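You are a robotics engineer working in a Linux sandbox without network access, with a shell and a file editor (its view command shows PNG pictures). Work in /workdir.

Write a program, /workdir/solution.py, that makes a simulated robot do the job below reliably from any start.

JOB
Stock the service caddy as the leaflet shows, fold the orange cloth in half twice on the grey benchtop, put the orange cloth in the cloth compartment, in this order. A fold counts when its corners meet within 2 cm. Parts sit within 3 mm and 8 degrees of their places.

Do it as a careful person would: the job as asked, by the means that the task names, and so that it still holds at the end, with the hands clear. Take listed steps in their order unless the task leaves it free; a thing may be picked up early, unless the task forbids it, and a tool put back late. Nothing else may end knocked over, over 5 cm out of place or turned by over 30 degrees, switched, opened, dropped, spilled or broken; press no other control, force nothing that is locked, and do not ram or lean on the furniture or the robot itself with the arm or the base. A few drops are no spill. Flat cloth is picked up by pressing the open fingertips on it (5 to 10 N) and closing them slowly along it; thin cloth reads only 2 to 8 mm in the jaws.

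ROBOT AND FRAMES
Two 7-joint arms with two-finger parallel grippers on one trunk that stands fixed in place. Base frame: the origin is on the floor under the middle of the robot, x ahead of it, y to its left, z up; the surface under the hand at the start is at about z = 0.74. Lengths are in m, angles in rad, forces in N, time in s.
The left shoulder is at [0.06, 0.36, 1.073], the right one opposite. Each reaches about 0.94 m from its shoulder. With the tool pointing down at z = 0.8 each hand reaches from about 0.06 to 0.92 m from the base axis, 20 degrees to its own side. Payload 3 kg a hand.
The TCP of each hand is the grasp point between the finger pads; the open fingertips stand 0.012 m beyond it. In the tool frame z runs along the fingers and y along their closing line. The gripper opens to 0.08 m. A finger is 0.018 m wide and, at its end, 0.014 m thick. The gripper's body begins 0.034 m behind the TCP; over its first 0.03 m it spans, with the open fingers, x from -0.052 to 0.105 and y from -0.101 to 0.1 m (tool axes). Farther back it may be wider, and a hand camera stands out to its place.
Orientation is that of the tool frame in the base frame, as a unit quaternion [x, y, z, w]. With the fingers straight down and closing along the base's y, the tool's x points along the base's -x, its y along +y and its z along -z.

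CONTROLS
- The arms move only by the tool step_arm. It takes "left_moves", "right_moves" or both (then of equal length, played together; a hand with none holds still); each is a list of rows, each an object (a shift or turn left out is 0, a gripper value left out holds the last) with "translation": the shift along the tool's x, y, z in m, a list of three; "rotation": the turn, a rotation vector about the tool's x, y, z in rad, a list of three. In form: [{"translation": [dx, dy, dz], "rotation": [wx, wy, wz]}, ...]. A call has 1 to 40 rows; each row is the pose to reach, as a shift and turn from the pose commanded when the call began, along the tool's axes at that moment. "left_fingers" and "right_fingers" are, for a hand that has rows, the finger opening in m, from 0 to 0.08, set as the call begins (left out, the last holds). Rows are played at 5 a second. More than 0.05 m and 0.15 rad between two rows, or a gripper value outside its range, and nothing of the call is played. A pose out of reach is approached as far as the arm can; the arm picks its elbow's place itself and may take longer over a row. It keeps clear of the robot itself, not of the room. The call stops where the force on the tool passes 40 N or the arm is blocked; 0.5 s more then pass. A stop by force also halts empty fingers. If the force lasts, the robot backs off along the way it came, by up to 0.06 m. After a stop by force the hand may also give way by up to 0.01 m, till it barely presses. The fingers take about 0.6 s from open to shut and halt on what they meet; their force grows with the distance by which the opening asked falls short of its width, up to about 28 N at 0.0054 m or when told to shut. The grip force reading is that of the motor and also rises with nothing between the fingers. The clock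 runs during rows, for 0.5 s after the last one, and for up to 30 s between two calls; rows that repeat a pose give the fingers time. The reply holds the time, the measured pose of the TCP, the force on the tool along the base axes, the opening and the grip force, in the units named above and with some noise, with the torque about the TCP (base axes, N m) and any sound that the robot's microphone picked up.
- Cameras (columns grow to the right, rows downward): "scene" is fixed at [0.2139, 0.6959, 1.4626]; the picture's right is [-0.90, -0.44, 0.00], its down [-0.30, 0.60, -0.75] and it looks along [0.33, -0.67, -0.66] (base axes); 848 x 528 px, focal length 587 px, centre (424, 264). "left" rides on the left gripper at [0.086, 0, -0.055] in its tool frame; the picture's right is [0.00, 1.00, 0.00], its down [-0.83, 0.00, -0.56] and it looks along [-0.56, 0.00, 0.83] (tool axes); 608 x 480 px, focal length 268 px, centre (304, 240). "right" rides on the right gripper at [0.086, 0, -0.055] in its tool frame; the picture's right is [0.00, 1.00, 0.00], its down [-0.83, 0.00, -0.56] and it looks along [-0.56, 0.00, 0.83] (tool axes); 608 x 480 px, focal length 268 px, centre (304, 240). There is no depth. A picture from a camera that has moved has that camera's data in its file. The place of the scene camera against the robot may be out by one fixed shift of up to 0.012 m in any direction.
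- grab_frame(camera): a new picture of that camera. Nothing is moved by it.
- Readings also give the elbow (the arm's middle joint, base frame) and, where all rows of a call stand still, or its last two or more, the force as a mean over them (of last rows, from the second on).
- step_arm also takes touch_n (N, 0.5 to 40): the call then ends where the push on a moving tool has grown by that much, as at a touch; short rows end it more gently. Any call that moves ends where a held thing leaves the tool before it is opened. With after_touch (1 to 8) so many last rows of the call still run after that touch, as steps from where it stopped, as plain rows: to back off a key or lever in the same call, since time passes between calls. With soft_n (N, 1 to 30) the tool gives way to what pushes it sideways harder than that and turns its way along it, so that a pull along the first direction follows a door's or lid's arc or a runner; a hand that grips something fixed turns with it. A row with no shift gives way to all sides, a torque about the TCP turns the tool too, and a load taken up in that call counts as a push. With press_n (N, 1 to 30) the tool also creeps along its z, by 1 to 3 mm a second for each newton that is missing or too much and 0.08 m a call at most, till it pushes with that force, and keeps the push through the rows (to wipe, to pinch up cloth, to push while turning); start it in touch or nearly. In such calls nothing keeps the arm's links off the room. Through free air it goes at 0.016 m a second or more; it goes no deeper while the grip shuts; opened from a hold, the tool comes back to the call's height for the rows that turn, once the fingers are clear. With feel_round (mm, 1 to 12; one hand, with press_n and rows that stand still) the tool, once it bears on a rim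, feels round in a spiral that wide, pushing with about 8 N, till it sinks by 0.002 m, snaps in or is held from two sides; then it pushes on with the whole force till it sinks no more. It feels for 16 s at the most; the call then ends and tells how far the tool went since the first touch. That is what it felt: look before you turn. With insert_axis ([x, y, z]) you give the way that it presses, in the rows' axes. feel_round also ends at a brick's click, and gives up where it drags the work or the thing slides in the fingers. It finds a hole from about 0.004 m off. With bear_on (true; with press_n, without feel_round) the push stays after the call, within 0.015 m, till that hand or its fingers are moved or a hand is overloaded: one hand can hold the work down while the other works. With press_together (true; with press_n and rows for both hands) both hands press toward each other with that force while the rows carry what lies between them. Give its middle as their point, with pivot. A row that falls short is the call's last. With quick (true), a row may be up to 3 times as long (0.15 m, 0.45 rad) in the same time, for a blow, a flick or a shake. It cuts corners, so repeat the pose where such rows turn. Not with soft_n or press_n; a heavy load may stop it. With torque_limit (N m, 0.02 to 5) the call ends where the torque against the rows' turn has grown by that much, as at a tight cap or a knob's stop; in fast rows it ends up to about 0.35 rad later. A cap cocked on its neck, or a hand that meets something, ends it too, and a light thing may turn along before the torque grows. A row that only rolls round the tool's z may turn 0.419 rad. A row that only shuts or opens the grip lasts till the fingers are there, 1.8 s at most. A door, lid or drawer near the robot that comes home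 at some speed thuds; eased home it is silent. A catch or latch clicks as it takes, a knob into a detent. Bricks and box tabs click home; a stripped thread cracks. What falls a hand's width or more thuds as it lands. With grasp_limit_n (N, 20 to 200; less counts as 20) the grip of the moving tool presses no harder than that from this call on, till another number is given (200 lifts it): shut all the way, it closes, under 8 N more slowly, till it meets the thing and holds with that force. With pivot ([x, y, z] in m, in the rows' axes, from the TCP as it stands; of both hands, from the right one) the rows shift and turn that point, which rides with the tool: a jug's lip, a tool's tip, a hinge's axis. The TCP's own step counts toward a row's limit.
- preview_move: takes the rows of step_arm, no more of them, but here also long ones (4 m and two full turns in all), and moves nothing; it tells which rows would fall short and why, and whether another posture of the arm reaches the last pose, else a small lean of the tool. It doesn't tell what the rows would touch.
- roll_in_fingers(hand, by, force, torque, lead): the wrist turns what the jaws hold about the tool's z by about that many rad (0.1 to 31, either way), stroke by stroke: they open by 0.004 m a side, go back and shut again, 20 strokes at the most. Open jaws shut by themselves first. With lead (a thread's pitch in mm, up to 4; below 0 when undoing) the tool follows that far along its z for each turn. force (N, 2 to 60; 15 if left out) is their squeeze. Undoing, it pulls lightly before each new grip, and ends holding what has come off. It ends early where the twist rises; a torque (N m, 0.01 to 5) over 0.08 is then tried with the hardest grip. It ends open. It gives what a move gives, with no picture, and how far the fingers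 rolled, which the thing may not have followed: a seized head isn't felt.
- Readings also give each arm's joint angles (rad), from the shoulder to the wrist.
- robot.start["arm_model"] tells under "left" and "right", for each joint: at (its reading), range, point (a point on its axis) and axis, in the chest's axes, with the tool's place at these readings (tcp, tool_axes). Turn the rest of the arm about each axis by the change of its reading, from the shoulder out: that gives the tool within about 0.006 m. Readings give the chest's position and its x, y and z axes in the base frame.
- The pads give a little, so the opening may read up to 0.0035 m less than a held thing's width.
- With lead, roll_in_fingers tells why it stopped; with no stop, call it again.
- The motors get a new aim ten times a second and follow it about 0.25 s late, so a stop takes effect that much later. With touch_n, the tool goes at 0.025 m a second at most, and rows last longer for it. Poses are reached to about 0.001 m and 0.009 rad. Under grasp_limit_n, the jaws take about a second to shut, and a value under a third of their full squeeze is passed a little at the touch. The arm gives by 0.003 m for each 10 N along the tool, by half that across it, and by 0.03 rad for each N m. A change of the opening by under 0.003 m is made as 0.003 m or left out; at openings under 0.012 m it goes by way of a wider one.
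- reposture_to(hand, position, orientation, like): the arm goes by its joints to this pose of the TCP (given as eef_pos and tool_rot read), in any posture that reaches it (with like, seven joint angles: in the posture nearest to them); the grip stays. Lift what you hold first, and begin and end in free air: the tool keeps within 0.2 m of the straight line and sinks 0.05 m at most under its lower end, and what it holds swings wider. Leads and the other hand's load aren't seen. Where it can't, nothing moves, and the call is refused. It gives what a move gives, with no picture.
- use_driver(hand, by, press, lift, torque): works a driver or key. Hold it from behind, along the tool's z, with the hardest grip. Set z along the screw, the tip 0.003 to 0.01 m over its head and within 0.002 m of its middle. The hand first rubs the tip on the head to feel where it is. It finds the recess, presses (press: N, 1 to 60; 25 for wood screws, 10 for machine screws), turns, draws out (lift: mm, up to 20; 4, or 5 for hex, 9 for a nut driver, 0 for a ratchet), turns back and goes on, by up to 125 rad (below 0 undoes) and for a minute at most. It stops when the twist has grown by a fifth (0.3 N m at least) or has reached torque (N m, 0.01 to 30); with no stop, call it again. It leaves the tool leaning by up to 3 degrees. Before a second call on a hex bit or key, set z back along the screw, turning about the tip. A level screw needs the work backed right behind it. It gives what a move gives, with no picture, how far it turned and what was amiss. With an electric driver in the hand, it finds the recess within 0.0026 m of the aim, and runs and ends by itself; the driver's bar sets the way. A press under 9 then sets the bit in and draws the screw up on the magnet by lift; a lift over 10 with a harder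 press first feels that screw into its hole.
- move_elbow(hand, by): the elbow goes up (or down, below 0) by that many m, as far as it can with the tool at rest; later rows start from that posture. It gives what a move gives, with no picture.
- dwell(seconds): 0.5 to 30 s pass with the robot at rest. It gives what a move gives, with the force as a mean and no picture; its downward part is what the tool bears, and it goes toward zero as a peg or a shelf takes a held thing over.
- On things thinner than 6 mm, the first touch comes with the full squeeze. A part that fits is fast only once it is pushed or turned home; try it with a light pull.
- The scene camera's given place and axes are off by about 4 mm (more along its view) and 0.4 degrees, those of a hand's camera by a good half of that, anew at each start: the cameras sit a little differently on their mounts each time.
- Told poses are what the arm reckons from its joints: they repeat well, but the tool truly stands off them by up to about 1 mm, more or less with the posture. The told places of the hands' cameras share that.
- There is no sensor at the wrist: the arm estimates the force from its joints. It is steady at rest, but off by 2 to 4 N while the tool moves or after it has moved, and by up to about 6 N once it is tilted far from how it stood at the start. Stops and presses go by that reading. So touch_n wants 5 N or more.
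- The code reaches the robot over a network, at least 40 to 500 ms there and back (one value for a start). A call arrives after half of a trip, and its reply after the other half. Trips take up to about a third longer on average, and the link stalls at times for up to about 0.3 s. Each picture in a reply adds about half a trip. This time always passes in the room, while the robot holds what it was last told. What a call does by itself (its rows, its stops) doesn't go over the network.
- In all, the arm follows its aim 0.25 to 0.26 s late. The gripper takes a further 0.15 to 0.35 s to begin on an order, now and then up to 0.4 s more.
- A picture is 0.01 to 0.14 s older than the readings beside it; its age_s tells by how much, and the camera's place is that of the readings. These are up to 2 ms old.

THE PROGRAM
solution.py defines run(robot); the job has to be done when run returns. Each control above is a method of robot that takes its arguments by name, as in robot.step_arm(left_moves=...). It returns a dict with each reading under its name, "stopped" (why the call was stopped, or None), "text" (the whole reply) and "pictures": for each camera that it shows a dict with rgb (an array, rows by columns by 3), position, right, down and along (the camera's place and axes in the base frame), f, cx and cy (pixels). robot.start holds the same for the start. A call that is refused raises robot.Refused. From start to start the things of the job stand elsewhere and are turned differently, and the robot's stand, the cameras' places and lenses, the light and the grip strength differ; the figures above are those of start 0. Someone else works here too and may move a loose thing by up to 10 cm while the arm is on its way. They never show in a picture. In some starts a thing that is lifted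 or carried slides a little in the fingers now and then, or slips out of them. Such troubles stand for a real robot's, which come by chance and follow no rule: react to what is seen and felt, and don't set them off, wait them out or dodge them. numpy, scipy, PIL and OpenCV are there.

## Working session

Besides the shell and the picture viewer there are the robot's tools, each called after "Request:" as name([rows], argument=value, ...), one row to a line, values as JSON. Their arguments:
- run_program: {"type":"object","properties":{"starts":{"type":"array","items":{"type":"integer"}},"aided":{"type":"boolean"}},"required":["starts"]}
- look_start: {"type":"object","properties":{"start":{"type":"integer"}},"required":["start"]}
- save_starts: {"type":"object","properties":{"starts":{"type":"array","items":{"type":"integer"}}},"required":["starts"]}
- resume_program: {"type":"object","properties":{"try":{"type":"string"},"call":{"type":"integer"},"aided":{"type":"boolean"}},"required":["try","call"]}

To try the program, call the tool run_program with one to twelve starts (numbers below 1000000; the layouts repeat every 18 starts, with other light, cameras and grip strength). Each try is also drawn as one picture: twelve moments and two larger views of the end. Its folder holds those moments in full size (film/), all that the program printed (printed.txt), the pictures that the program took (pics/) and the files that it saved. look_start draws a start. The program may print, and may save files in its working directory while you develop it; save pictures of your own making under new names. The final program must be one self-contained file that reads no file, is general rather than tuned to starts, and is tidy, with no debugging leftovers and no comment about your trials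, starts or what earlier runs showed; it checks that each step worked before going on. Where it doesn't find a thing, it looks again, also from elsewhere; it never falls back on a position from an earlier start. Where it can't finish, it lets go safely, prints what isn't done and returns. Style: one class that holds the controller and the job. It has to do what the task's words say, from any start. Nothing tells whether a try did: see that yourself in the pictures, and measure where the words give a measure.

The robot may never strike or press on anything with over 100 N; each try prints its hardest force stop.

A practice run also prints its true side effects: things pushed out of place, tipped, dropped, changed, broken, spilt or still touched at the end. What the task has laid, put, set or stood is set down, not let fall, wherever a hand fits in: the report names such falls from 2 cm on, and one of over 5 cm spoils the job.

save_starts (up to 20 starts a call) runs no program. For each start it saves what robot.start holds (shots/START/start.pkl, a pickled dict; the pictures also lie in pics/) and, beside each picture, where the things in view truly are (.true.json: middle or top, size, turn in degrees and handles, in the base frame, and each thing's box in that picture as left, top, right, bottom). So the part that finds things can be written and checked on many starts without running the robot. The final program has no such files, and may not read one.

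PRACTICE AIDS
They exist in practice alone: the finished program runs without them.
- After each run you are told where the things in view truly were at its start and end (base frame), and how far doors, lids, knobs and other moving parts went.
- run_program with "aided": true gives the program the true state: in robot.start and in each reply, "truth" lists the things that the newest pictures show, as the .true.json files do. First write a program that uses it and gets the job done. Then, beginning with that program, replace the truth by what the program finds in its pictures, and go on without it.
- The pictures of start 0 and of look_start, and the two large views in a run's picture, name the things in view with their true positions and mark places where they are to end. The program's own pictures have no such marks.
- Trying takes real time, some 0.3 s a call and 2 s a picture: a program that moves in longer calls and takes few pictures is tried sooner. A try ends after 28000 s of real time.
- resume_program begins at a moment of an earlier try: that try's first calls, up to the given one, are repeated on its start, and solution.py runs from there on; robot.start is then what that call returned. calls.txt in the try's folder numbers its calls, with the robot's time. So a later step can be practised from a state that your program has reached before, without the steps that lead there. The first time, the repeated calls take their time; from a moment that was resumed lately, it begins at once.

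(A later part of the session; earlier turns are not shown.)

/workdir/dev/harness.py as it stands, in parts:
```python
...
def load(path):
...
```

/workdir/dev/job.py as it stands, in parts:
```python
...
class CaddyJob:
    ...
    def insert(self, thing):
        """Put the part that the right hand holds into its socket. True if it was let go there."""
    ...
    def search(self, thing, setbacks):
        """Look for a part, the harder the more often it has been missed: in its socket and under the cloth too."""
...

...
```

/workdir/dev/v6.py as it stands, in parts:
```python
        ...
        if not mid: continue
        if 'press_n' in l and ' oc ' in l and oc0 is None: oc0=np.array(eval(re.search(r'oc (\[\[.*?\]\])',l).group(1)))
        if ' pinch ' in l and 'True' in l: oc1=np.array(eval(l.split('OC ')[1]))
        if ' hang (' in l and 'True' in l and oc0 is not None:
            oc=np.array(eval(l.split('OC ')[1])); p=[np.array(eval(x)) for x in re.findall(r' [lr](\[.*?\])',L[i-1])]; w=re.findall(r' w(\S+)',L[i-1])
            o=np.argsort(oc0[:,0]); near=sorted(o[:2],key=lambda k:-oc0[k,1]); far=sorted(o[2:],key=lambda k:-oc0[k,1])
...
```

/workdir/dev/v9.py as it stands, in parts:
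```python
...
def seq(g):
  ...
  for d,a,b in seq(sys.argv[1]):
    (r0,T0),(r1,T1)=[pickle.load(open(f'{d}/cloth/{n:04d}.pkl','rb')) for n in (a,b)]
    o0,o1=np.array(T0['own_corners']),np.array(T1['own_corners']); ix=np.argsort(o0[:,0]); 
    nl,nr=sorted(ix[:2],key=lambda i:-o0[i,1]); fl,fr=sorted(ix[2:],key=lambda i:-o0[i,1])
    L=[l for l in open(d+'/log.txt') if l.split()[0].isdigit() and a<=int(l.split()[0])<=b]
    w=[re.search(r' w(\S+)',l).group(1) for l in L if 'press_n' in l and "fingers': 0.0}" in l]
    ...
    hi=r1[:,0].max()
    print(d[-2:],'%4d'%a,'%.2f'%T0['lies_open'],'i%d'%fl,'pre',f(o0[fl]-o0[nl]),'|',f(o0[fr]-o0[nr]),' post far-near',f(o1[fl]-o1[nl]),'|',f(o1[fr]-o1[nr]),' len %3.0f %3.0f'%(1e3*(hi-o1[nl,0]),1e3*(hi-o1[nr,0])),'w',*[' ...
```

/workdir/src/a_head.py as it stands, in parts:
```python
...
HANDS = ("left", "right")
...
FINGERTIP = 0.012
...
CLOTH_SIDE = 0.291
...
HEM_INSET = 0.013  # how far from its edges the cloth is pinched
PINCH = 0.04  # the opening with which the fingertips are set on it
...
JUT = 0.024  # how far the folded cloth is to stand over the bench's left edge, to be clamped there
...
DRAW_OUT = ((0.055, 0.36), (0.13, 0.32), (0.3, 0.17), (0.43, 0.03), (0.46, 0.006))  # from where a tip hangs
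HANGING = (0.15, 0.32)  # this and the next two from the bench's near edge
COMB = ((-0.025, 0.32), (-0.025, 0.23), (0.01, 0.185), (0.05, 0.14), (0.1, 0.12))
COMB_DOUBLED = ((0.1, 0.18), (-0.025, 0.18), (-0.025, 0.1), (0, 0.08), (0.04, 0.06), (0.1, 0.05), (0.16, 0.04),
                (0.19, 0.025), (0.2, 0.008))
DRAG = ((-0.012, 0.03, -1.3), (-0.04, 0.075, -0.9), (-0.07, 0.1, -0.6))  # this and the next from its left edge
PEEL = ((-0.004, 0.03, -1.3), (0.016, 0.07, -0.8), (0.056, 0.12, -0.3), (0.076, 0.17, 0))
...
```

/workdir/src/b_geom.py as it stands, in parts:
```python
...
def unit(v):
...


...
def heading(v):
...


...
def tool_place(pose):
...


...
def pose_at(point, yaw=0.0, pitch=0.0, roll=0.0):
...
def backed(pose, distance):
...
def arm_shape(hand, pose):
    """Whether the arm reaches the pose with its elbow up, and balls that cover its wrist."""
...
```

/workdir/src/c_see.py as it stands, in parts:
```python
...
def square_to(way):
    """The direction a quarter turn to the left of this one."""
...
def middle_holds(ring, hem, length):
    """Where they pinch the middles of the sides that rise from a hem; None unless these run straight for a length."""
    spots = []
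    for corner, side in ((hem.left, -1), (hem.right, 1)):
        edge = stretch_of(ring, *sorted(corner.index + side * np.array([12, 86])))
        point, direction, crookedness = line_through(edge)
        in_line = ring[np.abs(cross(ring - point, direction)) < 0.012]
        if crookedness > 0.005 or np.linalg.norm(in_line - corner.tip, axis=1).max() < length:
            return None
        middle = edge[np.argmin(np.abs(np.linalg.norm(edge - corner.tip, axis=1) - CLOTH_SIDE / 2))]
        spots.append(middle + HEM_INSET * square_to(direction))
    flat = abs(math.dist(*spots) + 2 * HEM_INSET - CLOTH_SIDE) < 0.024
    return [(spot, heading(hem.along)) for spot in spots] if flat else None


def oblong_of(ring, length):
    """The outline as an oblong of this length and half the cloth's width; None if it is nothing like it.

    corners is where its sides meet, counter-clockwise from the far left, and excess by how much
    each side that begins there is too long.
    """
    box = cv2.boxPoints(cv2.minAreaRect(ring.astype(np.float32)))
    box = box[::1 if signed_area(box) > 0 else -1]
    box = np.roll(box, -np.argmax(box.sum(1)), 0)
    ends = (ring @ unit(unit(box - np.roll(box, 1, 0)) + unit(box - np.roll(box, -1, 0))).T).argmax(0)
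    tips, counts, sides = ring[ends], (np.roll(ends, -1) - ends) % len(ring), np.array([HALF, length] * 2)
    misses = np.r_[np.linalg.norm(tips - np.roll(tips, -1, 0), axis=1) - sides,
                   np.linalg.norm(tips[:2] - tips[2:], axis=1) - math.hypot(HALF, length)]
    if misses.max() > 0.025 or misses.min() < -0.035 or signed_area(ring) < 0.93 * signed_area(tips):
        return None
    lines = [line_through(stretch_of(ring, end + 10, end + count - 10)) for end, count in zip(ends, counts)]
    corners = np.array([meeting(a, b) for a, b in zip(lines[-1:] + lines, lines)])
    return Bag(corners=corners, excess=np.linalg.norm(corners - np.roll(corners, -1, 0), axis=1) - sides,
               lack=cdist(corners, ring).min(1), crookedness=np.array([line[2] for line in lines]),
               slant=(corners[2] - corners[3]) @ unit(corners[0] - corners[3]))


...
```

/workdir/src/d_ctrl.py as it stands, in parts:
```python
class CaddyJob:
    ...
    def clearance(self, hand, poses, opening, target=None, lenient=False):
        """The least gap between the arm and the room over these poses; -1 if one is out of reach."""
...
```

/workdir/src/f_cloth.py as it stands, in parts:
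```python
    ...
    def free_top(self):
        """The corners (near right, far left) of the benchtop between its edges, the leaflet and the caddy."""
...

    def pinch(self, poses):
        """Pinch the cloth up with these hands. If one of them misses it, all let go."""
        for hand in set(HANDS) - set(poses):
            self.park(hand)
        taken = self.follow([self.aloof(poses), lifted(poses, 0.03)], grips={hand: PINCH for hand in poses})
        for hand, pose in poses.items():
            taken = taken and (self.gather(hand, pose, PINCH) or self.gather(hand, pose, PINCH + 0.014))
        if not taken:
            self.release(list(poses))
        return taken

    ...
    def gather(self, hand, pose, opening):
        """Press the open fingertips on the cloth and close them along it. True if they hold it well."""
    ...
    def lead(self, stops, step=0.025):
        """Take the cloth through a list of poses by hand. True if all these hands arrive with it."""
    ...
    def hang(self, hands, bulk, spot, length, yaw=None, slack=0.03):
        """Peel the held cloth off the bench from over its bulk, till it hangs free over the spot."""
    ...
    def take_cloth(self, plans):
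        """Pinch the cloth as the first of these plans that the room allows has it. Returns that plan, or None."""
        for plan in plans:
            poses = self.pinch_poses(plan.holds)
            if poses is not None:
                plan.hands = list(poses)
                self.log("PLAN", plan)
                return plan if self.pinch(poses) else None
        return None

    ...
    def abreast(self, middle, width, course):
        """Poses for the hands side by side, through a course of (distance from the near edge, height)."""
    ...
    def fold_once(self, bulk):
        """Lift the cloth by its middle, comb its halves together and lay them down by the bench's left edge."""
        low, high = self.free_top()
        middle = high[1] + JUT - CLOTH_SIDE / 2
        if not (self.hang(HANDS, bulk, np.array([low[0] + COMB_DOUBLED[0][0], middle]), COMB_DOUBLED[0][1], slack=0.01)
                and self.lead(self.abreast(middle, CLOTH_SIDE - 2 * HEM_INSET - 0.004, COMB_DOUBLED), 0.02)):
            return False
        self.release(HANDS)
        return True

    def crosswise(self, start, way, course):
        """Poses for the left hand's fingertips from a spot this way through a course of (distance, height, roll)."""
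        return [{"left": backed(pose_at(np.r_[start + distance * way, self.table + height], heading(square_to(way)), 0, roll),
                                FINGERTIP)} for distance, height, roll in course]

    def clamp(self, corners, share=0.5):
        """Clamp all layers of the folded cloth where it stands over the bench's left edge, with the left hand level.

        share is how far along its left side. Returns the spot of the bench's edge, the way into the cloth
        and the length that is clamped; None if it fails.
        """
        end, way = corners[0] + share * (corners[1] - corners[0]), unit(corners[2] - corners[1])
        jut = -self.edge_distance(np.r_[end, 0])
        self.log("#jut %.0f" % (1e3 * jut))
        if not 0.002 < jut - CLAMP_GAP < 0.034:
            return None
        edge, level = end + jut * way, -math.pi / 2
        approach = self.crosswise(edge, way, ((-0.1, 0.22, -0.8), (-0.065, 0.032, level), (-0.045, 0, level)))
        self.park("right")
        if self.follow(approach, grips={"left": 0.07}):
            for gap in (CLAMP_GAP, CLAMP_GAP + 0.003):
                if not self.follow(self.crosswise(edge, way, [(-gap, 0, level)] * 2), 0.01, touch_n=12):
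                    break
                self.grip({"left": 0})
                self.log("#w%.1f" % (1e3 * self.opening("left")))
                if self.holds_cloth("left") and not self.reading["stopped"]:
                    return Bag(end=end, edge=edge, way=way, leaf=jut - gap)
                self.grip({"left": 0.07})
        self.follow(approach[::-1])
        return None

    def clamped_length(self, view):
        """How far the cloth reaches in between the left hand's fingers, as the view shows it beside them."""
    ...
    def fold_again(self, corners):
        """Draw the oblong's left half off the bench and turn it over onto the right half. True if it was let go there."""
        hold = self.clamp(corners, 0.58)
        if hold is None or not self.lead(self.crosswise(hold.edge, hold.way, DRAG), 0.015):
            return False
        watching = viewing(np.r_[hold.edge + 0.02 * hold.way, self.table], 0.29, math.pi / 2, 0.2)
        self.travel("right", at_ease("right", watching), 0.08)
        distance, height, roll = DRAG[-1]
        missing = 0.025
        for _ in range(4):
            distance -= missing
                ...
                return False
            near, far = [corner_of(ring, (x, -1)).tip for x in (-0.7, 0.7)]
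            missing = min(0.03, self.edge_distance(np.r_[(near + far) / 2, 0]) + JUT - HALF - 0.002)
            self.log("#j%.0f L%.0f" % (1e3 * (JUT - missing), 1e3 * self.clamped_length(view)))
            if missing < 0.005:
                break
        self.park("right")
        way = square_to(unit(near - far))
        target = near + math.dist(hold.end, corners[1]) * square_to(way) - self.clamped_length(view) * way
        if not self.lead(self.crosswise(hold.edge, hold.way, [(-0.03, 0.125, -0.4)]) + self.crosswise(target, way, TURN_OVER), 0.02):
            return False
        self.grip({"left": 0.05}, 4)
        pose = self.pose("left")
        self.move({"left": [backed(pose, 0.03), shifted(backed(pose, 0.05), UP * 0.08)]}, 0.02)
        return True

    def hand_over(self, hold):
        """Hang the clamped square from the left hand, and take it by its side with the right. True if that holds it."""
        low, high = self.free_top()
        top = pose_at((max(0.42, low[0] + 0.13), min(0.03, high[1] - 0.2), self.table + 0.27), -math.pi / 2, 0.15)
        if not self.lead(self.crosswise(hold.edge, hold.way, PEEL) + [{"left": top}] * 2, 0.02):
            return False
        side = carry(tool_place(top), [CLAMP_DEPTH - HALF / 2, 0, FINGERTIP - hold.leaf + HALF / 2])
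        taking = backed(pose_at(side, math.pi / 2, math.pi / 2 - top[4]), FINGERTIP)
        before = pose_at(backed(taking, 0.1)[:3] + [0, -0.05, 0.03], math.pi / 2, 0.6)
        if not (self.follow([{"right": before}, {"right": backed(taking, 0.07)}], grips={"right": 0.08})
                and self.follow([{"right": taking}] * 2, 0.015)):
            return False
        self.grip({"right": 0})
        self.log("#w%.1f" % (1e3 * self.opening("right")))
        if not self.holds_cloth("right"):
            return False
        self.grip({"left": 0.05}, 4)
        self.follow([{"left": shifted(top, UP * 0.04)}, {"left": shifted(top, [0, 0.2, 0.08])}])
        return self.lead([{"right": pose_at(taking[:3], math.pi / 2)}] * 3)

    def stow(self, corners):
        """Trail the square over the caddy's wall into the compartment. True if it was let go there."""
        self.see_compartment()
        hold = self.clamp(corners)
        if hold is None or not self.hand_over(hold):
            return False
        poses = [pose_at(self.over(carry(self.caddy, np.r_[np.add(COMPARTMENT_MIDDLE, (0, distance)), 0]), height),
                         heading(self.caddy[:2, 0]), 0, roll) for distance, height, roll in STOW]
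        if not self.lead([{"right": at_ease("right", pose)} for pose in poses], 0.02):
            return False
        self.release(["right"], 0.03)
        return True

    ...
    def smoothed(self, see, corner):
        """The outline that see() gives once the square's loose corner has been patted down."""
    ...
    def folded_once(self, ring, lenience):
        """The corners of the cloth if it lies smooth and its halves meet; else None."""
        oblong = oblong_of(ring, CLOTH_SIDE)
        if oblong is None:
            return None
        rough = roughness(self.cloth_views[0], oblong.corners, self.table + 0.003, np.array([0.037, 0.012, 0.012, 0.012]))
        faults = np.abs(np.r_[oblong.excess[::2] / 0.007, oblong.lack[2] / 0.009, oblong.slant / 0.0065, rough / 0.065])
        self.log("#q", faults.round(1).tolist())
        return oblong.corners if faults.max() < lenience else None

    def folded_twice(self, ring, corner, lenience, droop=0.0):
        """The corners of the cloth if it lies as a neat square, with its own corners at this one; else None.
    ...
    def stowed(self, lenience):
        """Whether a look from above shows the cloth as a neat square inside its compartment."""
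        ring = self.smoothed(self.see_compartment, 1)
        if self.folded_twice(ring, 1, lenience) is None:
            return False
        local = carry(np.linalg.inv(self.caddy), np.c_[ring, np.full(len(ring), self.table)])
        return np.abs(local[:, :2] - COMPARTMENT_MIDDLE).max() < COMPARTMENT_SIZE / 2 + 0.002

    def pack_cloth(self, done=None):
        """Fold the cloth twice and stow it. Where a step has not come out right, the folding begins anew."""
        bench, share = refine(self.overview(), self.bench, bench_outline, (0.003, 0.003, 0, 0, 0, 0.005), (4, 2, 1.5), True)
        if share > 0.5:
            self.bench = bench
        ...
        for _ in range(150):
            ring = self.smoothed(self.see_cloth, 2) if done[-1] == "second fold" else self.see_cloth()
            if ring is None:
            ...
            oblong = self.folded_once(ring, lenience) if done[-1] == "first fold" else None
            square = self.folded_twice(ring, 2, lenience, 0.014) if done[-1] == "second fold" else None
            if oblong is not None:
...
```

```bash
cd /workdir/dev; sed -i 's/if l.split()\[0\].isdigit() and/if l[:4].strip().isdigit() and/' v9.py; python3 v9.py '063_*' '061_*' | sed 's/post far-near/POST/; s/  */ /g'
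```

```text
54 295 0.84 i2 pre 207 7 10 | 219 15 16 POST 5 7 -19 | 5 17 -1 len 136 147 w 21 23
54 324 0.83 i1 pre 218 -3 -3 | 189 -3 -8 POST 3 -12 -5 | -6 -10 -11 len 144 139 w 28 23
55 254 0.97 i0 pre 287 12 9 | 271 17 7 POST 5 1 -24 | -1 11 -8 len 140 145 w 28 24
55 397 0.86 i0 pre 240 15 4 | 250 7 6 POST 12 8 -19 | 7 7 0 len 144 147 w 28 25
55 520 0.95 i1 pre 282 -36 12 | 276 -24 12 POST 1 -5 -3 | -3 -12 -3 len 147 142 w 24 28
55 670 0.96 i2 pre 287 7 8 | 285 5 -4 POST 1 -6 -4 | 20 -12 0 len 147 141 w 24 19
55 699 0.80 i1 pre 207 12 6 | 167 27 3 POST 0 -4 -1 | 14 -7 -1 len 147 150 w 20 26
55 728 0.84 i2 pre 207 1 0 | 206 6 7 POST 25 2 -20 | 17 10 1 len 150 145 w 30 26
55 757 0.84 i1 pre 206 -5 5 | 206 -3 -3 POST 0 -3 0 | 0 -6 -10 len 148 147 w 23 32
57 375 0.86 i0 pre 238 17 3 | 227 27 -3 POST 2 -2 -7 | 49 28 -5 len 146 148 w 25 22
57 497 0.85 i0 pre 234 2 1 | 250 6 1 POST -6 -1 -28 | 2 8 -2 len 138 148 w 22 22
57 526 0.79 i3 pre 190 -20 10 | 184 -3 1 POST 0 -10 -5 | 0 -9 -2 len 146 144 w 22 25
57 620 0.89 i2 pre 269 24 0 | 220 39 17 POST -1 3 -15 | 15 15 0 len 145 143 w 22 22
57 665 0.94 i2 pre 281 29 4 | 256 35 -5 POST -4 4 -19 | 7 10 -6 len 143 139 w 22 22
57 947 0.89 i2 pre 244 36 1 | 225 44 19 POST -2 5 -21 | 12 14 2 len 144 142 w 22 22
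58 283 0.81 i3 pre 219 -44 21 | 220 -34 0 POST 0 -3 -3 | 0 -5 -7 len 147 143 w 22 23
59 296 0.83 i1 pre 229 8 -1 | 202 12 4 POST 3 -10 -8 | 2 -6 -1 len 145 146 w 22 22
59 428 0.94 i0 pre 275 0 9 | 278 5 1 POST -3 0 13 | 36 -16 -13 len 140 161 w 22 18
59 531 0.83 i3 pre 198 -12 -3 | 201 -7 -6 POST -3 -22 -2 | 37 -27 -14 len 145 146 w 22 14
59 654 0.91 i0 pre 280 4 11 | 253 17 11 POST 30 14 -5 | 46 18 0 len 155 154 w 22 18
59 698 0.90 i0 pre 277 19 11 | 255 37 14 POST 2 4 -1 | 20 4 0 len 142 135 w 22 22
59 743 0.93 i0 pre 279 16 11 | 273 39 6 POST 1 0 -1 | 22 5 0 len 142 139 w 22 18
59 772 0.73 i1 pre 197 -8 1 | 189 -5 0 POST -3 -13 3 | 13 -15 0 len 143 141 w 22 22
59 874 0.85 i1 pre 219 -17 14 | 214 11 10 POST 3 -7 1 | 4 -4 -5 len 145 146 w 22 22
60 802 0.95 i1 pre 264 -37 11 | 274 -25 16 POST 7 -17 -4 | -15 -11 -1 len 149 134 w 22 24
60 835 0.83 i2 pre 202 6 1 | 208 8 1 POST 8 8 -14 | -1 13 -1 len 139 147 w 22 22
60 1006 0.86 i2 pre 237 1 16 | 239 18 -4 POST 34 18 -18 | 1 21 -3 len 160 149 w 20 22
60 1039 0.85 i1 pre 200 -19 1 | 205 -11 1 POST 23 -15 5 | 7 -6 1 len 147 152 w 20 20
61 554 0.84 i3 pre 212 -19 7 | 213 -18 1 POST 0 -5 -5 | 3 -15 -2 len 148 142 w 21 21
62 244 0.80 i3 pre 197 9 3 | 172 13 7 POST 2 -7 -7 | -3 -4 -1 len 145 149 w 23 23
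62 288 0.79 i3 pre 196 14 3 | 170 7 -1 POST 1 -5 -7 | -7 -15 -12 len 147 138 w 23 25
62 500 0.73 i2 pre 150 -12 -2 | 162 2 3 POST 155 0 -7 | 139 19 14 len 153 149 w 27 29
62 544 0.74 i2 pre 188 9 -10 | 175 34 5 POST -3 2 -13 | 2 4 0 len 143 142 w 23 23
62 747 0.81 i1 pre 204 -18 0 | 189 5 0 POST 7 -20 -4 | 3 -6 -3 len 144 143 w 21 23
62 962 0.85 i2 pre 213 -8 1 | 224 5 24 POST 17 4 -29 | 0 18 5 len 145 142 w 19 21
64 260 0.85 i0 pre 249 11 18 | 232 22 4 POST 1 9 -2 | 20 0 -2 len 147 145 w 23 23
64 289 0.83 i3 pre 200 -9 -6 | 205 -7 4 POST 6 -19 12 | 53 -26 0 len 140 163 w 23 16
64 324 0.85 i0 pre 219 15 9 | 214 36 14 POST 1 1 -2 | 18 3 -2 len 149 145 w 20 23
64 353 0.83 i3 pre 203 -7 -6 | 205 -8 4 POST 19 -19 -7 | 6 -9 -2 len 159 146 w 23 20
64 657 0.96 i2 pre 281 16 13 | 279 34 1 POST -7 3 -4 | 1 5 -1 len 139 144 w 23 23
66 245 0.94 i3 pre 280 -58 -2 | 284 -50 7 POST 36 12 -20 | 0 8 0 len 163 144 w 24 21
66 309 0.89 i0 pre 272 -13 15 | 245 -5 3 POST 18 5 -7 | 0 9 -3 len 145 144 w 19 25
66 339 0.80 i3 pre 192 -19 -4 | 196 -10 6 POST -1 -6 -12 | -2 -4 -1 len 146 144 w 22 24
69 276 0.87 i0 pre 218 -3 19 | 249 -1 3 POST -13 6 -5 | 2 -2 0 len 132 145 w 21 24
74 235 0.81 i0 pre 191 19 0 | 183 13 2 POST -3 9 -15 | 0 6 0 len 145 144 w 23 23
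```

```bash
cd /workdir/dev; cat > /tmp/q.py <<'E'
import sys; sys.path.insert(0,'/workdir/dev')
from v9 import *
rows=[]
for d,a,b in seq('063_*'):
    (r0,T0),(r1,T1)=[pickle.load(open(f'{d}/cloth/{n:04d}.pkl','rb')) for n in (a,b)]
    o0,o1=np.array(T0['own_corners']),np.array(T1['own_corners']); ix=np.argsort(o0[:,0])
    nl,nr=sorted(ix[:2],key=lambda i:-o0[i,1]); fl,fr=sorted(ix[2:],key=lambda i:-o0[i,1])
    L=[l for l in open(d+'/log.txt') if l[:4].strip().isdigit() and a<=int(l.split()[0])<=b and 'press_n' in l]
    if len(L)!=4: continue
    for k,(n,f) in enumerate(((nl,fl),(nr,fr))):
        p,c=L[2*k],L[2*k+1]; g=lambda t,l:np.array(eval(re.sub(r'(?<=[\d.]) +(?=[-\d])',',',re.search(t+r'(\[.*?\])',l).group(1))))
        P=g(' [lr]',c); oc=np.array(eval(re.search(r'oc (\[\[.*?\]\])',c).group(1)))
        rows.append((float(re.search(r' w(\S+)',c).group(1)),d[-2:],a,'lr'[k],'dx%3.0f'%(1e3*(o1[f,0]-o1[n,0])),'at%4.0f'%(1e3*math.dist(P[:2],o0[n,:2])),'far%4.0f'%(1e3*(o0[f,0]-P[0])),'z%.1f'%(1e3*(P[2]-.752)),'Z',g('Z',p).astype(int),'My%.2f'%g('M',p)[1],'F%.0f'%g('F',p)[2]))
for r in sorted(rows,key=lambda r:r[0]): print('%.0f'%(1e4*r[0]),*r[1:])
E
python3 /tmp/q.py | sed 's/  */ /g' | paste - - 
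```

```text
14 59 531 r dx 37 at 135 far 66 z1.9 Z [1 4] My-0.07 F5	16 64 289 r dx 53 at 155 far 51 z1.1 Z [3 0] My0.06 F4
18 59 428 r dx 36 at 154 far 125 z2.0 Z [ 1 -1] My-0.17 F6	18 59 654 r dx 46 at 147 far 107 z1.8 Z [3 0] My-0.27 F4
18 59 743 r dx 22 at 148 far 128 z1.8 Z [-4 1] My0.03 F4	19 55 670 r dx 20 at 154 far 131 z2.1 Z [-1 -1] My-0.23 F9
19 62 962 l dx 17 at 143 far 71 z1.5 Z [1 1] My0.42 F11	19 66 309 l dx 18 at 153 far 121 z1.5 Z [-4 1] My-0.04 F8
20 55 699 l dx 0 at 153 far 54 z1.3 Z [1 1] My0.50 F4	20 60 1006 l dx 34 at 156 far 82 z1.4 Z [4 1] My0.08 F5
20 60 1039 l dx 23 at 152 far 49 z1.5 Z [0 3] My0.32 F6	20 60 1039 r dx 7 at 151 far 54 z2.0 Z [3 0] My-0.23 F7
20 64 324 l dx 1 at 152 far 67 z1.4 Z [0 0] My0.08 F11	20 64 353 r dx 6 at 152 far 54 z1.2 Z [ 4 -1] My-0.02 F5
21 54 295 l dx 5 at 148 far 59 z1.6 Z [-3 0] My-0.12 F7	21 61 554 l dx 0 at 151 far 63 z2.3 Z [6 3] My-0.30 F3
21 61 554 r dx 3 at 144 far 69 z1.2 Z [-3 0] My0.17 F8	21 62 747 l dx 7 at 148 far 57 z1.4 Z [0 3] My0.45 F10
21 62 962 r dx 0 at 148 far 77 z1.7 Z [-3 0] My-0.06 F7	21 66 245 r dx 0 at 149 far 136 z1.4 Z [ 1 -2] My-0.02 F9
21 69 276 l dx-13 at 134 far 84 z1.3 Z [3 0] My-0.06 F8	22 57 375 r dx 49 at 151 far 77 z1.6 Z [-3 0] My0.13 F8
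22 57 497 l dx -6 at 149 far 85 z1.5 Z [3 0] My0.12 F6	22 57 497 r dx 2 at 151 far 99 z1.5 Z [ 3 -3] My0.20 F5
22 57 526 l dx 0 at 148 far 44 z1.5 Z [-4 1] My0.05 F6	22 57 620 l dx -1 at 147 far 122 z1.4 Z [1 1] My0.27 F9
22 57 620 r dx 15 at 148 far 75 z1.3 Z [-3 0] My0.08 F4	22 57 665 l dx -4 at 145 far 136 z1.6 Z [0 3] My0.05 F6
22 57 665 r dx 7 at 143 far 116 z1.6 Z [-4 1] My-0.01 F6	22 57 947 l dx -2 at 148 far 96 z1.4 Z [-4 1] My0.25 F7
22 57 947 r dx 12 at 150 far 78 z1.5 Z [4 2] My0.10 F5	22 58 283 l dx 0 at 152 far 75 z1.5 Z [-1 2] My0.34 F8
22 59 296 l dx 3 at 147 far 82 z1.6 Z [0 0] My-0.19 F4	22 59 296 r dx 2 at 149 far 54 z1.7 Z [ 3 -3] My0.07 F4
22 59 428 l dx -3 at 145 far 130 z1.6 Z [0 3] My0.00 F8	22 59 531 l dx -3 at 149 far 50 z1.7 Z [-1 -1] My0.00 F5
22 59 654 l dx 30 at 158 far 122 z1.5 Z [-3 0] My-0.10 F6	22 59 698 l dx 2 at 148 far 129 z1.5 Z [3 3] My0.00 F4
22 59 698 r dx 20 at 148 far 110 z1.8 Z [-1 1] My-0.07 F4	22 59 743 l dx 1 at 149 far 130 z1.5 Z [-1 1] My0.07 F4
22 59 772 l dx -3 at 147 far 51 z1.5 Z [-4 4] My-0.16 F6	22 59 772 r dx 13 at 148 far 42 z1.6 Z [3 0] My0.19 F6
22 59 874 l dx 3 at 148 far 72 z1.6 Z [0 0] My-0.03 F5	22 59 874 r dx 4 at 147 far 68 z1.6 Z [4 4] My-0.40 F6
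22 60 802 l dx 7 at 151 far 116 z1.7 Z [1 1] My0.07 F5	22 60 835 l dx 8 at 155 far 47 z1.8 Z [1 1] My0.14 F5
22 60 835 r dx -1 at 151 far 58 z1.8 Z [0 0] My0.00 F5	22 60 1006 r dx 1 at 153 far 87 z1.9 Z [ 4 -2] My-0.06 F6
22 66 339 l dx -1 at 150 far 45 z1.7 Z [-1 1] My-0.02 F5	23 54 295 r dx 5 at 150 far 70 z1.6 Z [0 0] My0.08 F8
23 54 324 r dx -6 at 144 far 46 z1.8 Z [0 0] My-0.16 F6	23 55 757 l dx 0 at 152 far 56 z1.7 Z [-1 1] My0.38 F7
23 58 283 r dx 0 at 143 far 77 z1.4 Z [-3 0] My0.15 F2	23 62 244 l dx 2 at 146 far 51 z1.4 Z [-3 0] My0.32 F8
23 62 244 r dx -3 at 148 far 26 z2.1 Z [ 2 -7] My-0.44 F6	23 62 288 l dx 1 at 145 far 51 z1.4 Z [-1 -1] My0.17 F8
23 62 544 l dx -3 at 145 far 43 z1.4 Z [-3 0] My0.23 F8	23 62 544 r dx 2 at 149 far 29 z2.1 Z [-3 -6] My-0.43 F7
23 62 747 r dx 3 at 146 far 44 z1.7 Z [-1 -1] My0.21 F8	23 64 260 l dx 1 at 150 far 99 z1.5 Z [-1 1] My-0.07 F7
23 64 260 r dx 20 at 152 far 83 z1.1 Z [1 1] My0.07 F6	23 64 289 l dx 6 at 152 far 49 z1.7 Z [-1 1] My0.19 F9
23 64 324 r dx 18 at 150 far 68 z1.1 Z [-1 1] My0.08 F5	23 64 353 l dx 19 at 152 far 52 z1.6 Z [ 1 -1] My0.22 F8
23 64 657 l dx -7 at 146 far 135 z1.7 Z [0 0] My-0.09 F6	23 64 657 r dx 1 at 148 far 134 z0.9 Z [ 4 -1] My0.00 F5
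23 74 235 l dx -3 at 150 far 41 z1.9 Z [-1 1] My0.01 F8	23 74 235 r dx 0 at 146 far 38 z2.0 Z [ 4 -1] My-0.12 F6
24 55 254 r dx -1 at 151 far 122 z1.8 Z [ 4 -1] My-0.02 F8	24 55 520 l dx 1 at 149 far 135 z1.5 Z [-2 -4] My0.14 F6
24 55 670 l dx 1 at 153 far 135 z1.5 Z [3 6] My0.37 F4	24 60 802 r dx-15 at 147 far 127 z1.9 Z [-3 0] My-0.04 F5
24 66 245 l dx 36 at 159 far 128 z1.5 Z [3 0] My-0.24 F8	24 66 339 r dx -2 at 147 far 49 z1.5 Z [-3 0] My0.02 F7
24 69 276 r dx 2 at 146 far 104 z1.7 Z [0 0] My0.00 F4	25 55 397 r dx 7 at 152 far 99 z2.1 Z [ 0 -3] My0.05 F7
25 57 375 l dx 2 at 149 far 89 z1.2 Z [-3 0] My0.31 F8	25 57 526 r dx 0 at 147 far 37 z1.5 Z [0 0] My-0.01 F6
25 62 288 r dx -7 at 142 far 29 z1.8 Z [-1 -7] My-0.25 F8	25 66 309 r dx 0 at 153 far 92 z1.6 Z [-3 0] My-0.06 F5
26 55 699 r dx 14 at 154 far 15 z2.4 Z [-7 -7] My-0.04 F6	26 55 728 r dx 17 at 153 far 54 z2.2 Z [-1 -1] My-0.12 F6
27 62 500 l dx155 at 148 far 4 z1.9 Z [-1 1] My0.05 F6	28 54 324 l dx 3 at 145 far 74 z1.9 Z [-1 1] My0.23 F9
28 55 254 l dx 5 at 154 far 134 z1.4 Z [1 4] My0.25 F4	28 55 397 l dx 12 at 152 far 88 z1.6 Z [-4 1] My0.29 F6
28 55 520 r dx -3 at 148 far 128 z2.3 Z [-1 -1] My0.26 F8	29 62 500 r dx139 at 150 far 13 z2.4 Z [ 1 -7] My-0.41 F8
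30 55 728 l dx 25 at 155 far 53 z1.5 Z [0 0] My0.12 F4	32 55 757 r dx 0 at 151 far 55 z2.2 Z [ 0 -3] My0.05 F8
```

```bash
cd /workdir
python3 - <<'E'
def sub(f,a,b,n=1):
    s=open(f).read(); assert s.count(a)>=1,(f,a); assert n==0 or s.count(a)==n,(f,a,s.count(a)); open(f,'w').write(s.replace(a,b))
A,B,C,D,E,F=['src/'+x for x in ('a_head.py','b_geom.py','c_see.py','d_ctrl.py','e_parts.py','f_cloth.py')]
sub(A,'''COMB_DOUBLED = ((0.1, 0.18), (-0.025, 0.18), (-0.025, 0.1), (0, 0.08), (0.04, 0.06), (0.1, 0.05), (0.16, 0.04),
                (0.19, 0.025), (0.2, 0.008))
''','''LAY_DOUBLED = ((0, 0.18), (-0.01, 0.145), (-0.05, 0.11), (-0.1, 0.08), (-0.15, 0.05), (-0.185, 0.025),
               (-0.2, 0.008))  # from where the doubled cloth hangs
TUNE = Bag(about=True, over=0.004, pinch=0.04)
''')
sub(A,'this and the next two from','this and the next from')
sub(F,'''        """Lift the cloth by its middle, comb its halves together and lay them down by the bench's left edge."""
        low, high = self.free_top()
        middle = high[1] + JUT - CLOTH_SIDE / 2
        if not (self.hang(HANDS, bulk, np.array([low[0] + COMB_DOUBLED[0][0], middle]), COMB_DOUBLED[0][1], slack=0.01)
                and self.lead(self.abreast(middle, CLOTH_SIDE - 2 * HEM_INSET - 0.004, COMB_DOUBLED), 0.02)):
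''','''        """Lift the cloth by its middle and lay it down toward the robot, along the bench's left edge."""
        low, high = self.free_top()
        middle, depth = high[1] + JUT - CLOTH_SIDE / 2, min(0.3, high[0] - low[0] - 0.035)
        course = np.add(LAY_DOUBLED, (depth, 0))
        if not (self.hang(HANDS, bulk, np.array([low[0] + depth, middle]), course[0, 1], slack=0.01)
                and self.lead(self.abreast(middle, CLOTH_SIDE - 2 * HEM_INSET - 0.004, course), 0.02)):
''')
sub(F,'''    def crosswise(self, start, way, course):
        """Poses for the left hand's fingertips from a spot this way through a course of (distance, height, roll)."""
        return [{"left": backed(pose_at(np.r_[start + distance * way, self.table + height], heading(square_to(way)), 0, roll),
                                FINGERTIP)} for distance, height, roll in course]

    def clamp(self, corners, share=0.5):
''','''    def crosswise(self, start, way, course, about=False):
        """Poses for the left hand's fingertips from a spot this way through a course of (distance, height, roll).

        Its camera is on the robot's side, unless the hand is turned about.
        """
        yaw, sign = heading(square_to(way)) - math.pi * about, -1 if about else 1
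        return [{"left": backed(pose_at(np.r_[start + distance * way, self.table + height], yaw, 0, sign * roll), FINGERTIP)}
                for distance, height, roll in course]

    def clamp(self, corners, share, about=False):
''')
sub(F,"(-0.045, 0, level)))","(-0.045, 0, level)), about)")
sub(F,"[(-gap, 0, level)] * 2), 0.01","[(-gap, 0, level)] * 2, about), 0.01")
sub(F,"self.clamp(corners, 0.58)","self.clamp(corners, 0.42)")
sub(F,"target = near + math.dist(hold.end, corners[1]) * square_to(way) - self.clamped_length(view) * way","target = far - math.dist(hold.end, corners[0]) * square_to(way) - (self.clamped_length(view) - TUNE.over) * way")
sub(F,"self.crosswise(hold.edge, hold.way, PEEL)","self.crosswise(hold.edge, hold.way, PEEL, TUNE.about)")
sub(F,"hold = self.clamp(corners)\n","hold = self.clamp(corners, 0.5, TUNE.about)\n")
sub(F,"np.array([0.037, 0.012, 0.012, 0.012])","np.array([0.012, 0.012, 0.037, 0.012])")
sub(F,"oblong.lack[2]","oblong.lack[3]")
sub(C,"slant=(corners[2] - corners[3]) @ unit(corners[0] - corners[3]))","slant=(corners[3] - corners[2]) @ unit(corners[1] - corners[2]))")
sub(F,"self.smoothed(self.see_cloth, 2)","self.smoothed(self.see_cloth, 3)")
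sub(F,"self.folded_twice(ring, 2, lenience, 0.014)","self.folded_twice(ring, 3, lenience, 0.014)")
sub(F,"self.smoothed(self.see_compartment, 1)","self.smoothed(self.see_compartment, 2 - TUNE.about)")
sub(F,"self.folded_twice(ring, 1, lenience)","self.folded_twice(ring, 2 - TUNE.about, lenience)")
sub(C,"axis=1) - CLOTH_SIDE / 2))]","axis=1) - 0.142))]")
sub(F,"return plan if self.pinch(poses) else None","return plan if self.pinch(poses, TUNE.pinch if plan.kind == 'middle' else PINCH) else None")
sub(F,"    def pinch(self, poses):","    def pinch(self, poses, opening):")
sub(F,"grips={hand: PINCH for hand in poses})\n        for hand, pose in poses.items():\n            taken = taken and (self.gather(hand, pose, PINCH) or","grips={hand: opening for hand in poses})\n        for hand, pose in poses.items():\n            taken = taken and (self.gather(hand, pose, opening) or")
E
sed -n '/^def roughness/,$p' src/c_see.py | head -5; sh dev/build.sh; cat > /tmp/q.py <<'E'
import sys; sys.path.insert(0,'/workdir/dev')
from full import *
for s in (54,55,57,58,64,66,69,74):
    v,job,T=load(sorted(glob.glob(f'/workdir/runs/063_start{s}/views/*.pkl'))[-1]); low,high=job.free_top(); depth=min(.3,high[0]-low[0]-.035)
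    edge=np.array([low[0]+depth-.13,high[1]]); way=np.array([0,-1.])
    out=[]
    for about in (False,True):
        c=job.crosswise(edge,way,((-0.1,.22,-.8),(-.065,.032,-1.57),(-.0065,0,-1.57))+PEEL,about)
        out.append(''.join('+' if arm_shape('left',p['left'])[0] else '-' for p in c))
    job.reading['left_tool_rot']=Rotation.from_matrix(tool_place(pose_at((0,0,0),-1.57))[:3,:3]).as_quat(); job.reading['right_tool_rot']=Rotation.from_matrix(tool_place(pose_at((0,0,0),1.57))[:3,:3]).as_quat()
    job.reading['left_eef_pos']=[.5,.2,1];job.reading['right_eef_pos']=[.5,-.1,1]
    st=job.abreast(high[1]+JUT-CLOTH_SIDE/2,.261,np.add(LAY_DOUBLED,(depth,0)))
    print(s,low.round(2),high.round(2),out,[round(min(job.clearance(h,[p[h]],.04,'cloth',True) for h in HANDS),3) for p in st],st[-1]['left'][3:].round(2),st[-1]['right'][3:].round(2))
E
python3 /tmp/q.py
```

```text
def roughness(view, corners, z, margins):
    """The contrast of the strongest crease that a view shows inside an oblong, less a margin at each side."""
    across, along = corners[1] - corners[0], corners[3] - corners[0]
    u, v = [np.arange(first, length - last, 0.001) / length for length, first, last
            in zip(np.linalg.norm([across, along], axis=1), margins[[3, 0]], margins[[1, 2]])]
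54 [ 0.35 -0.25] [0.7  0.34] ['+++++++', '------+'] [np.float64(0.078), np.float64(0.069), np.float64(0.086), np.float64(0.114), np.float64(0.096), np.float64(0.071), np.float64(0.054)] [-1.57 -0.    0.  ] [ 1.57 -0.    0.  ]
55 [ 0.4  -0.25] [0.78 0.34] ['+++++++', '------+'] [np.float64(0.114), np.float64(0.102), np.float64(0.112), np.float64(0.126), np.float64(0.096), np.float64(0.071), np.float64(0.054)] [-1.57 -0.    0.  ] [ 1.57 -0.    0.  ]
57 [ 0.3 -0.3] [0.68 0.29] ['+++++++', '------+'] [np.float64(0.104), np.float64(0.095), np.float64(0.112), np.float64(0.126), np.float64(0.096), np.float64(0.071), np.float64(0.054)] [-1.57 -0.    0.  ] [ 1.57 -0.    0.  ]
58 [ 0.25 -0.3 ] [0.63 0.3 ] ['+++++++', '------+'] [np.float64(0.108), np.float64(0.099), np.float64(0.116), np.float64(0.126), np.float64(0.096), np.float64(0.056), np.float64(0.034)] [-1.57 -0.04 -0.2 ] [ 1.57 -0.    0.  ]
64 [ 0.25 -0.35] [0.64 0.24] ['+++++++', '-----++'] [np.float64(0.107), np.float64(0.098), np.float64(0.115), np.float64(0.126), np.float64(0.096), np.float64(0.066), np.float64(0.039)] [-1.57 -0.05 -0.14] [ 1.57 -0.    0.  ]
66 [ 0.25 -0.4 ] [0.64 0.19] ['+++++++', '-----++'] [np.float64(0.111), np.float64(0.102), np.float64(0.119), np.float64(0.126), np.float64(0.096), np.float64(0.071), np.float64(0.049)] [-1.57 -0.02 -0.04] [ 1.57 -0.    0.  ]
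69 [ 0.25 -0.25] [0.62 0.35] ['+++++++', '------+'] [np.float64(0.098), np.float64(0.089), np.float64(0.106), np.float64(0.126), np.float64(0.096), np.float64(0.056), np.float64(0.029)] [-1.57 -0.01 -0.25] [ 1.57 -0.    0.  ]
74 [ 0.25 -0.3 ] [0.56 0.29] ['+++++++', '------+'] [np.float64(0.062), np.float64(0.053), np.float64(0.07), np.float64(0.098), np.float64(0.086), np.float64(0.046), np.float64(0.019)] [-1.58 -0.08 -0.34] [ 1.57 -0.    0.  ]
```

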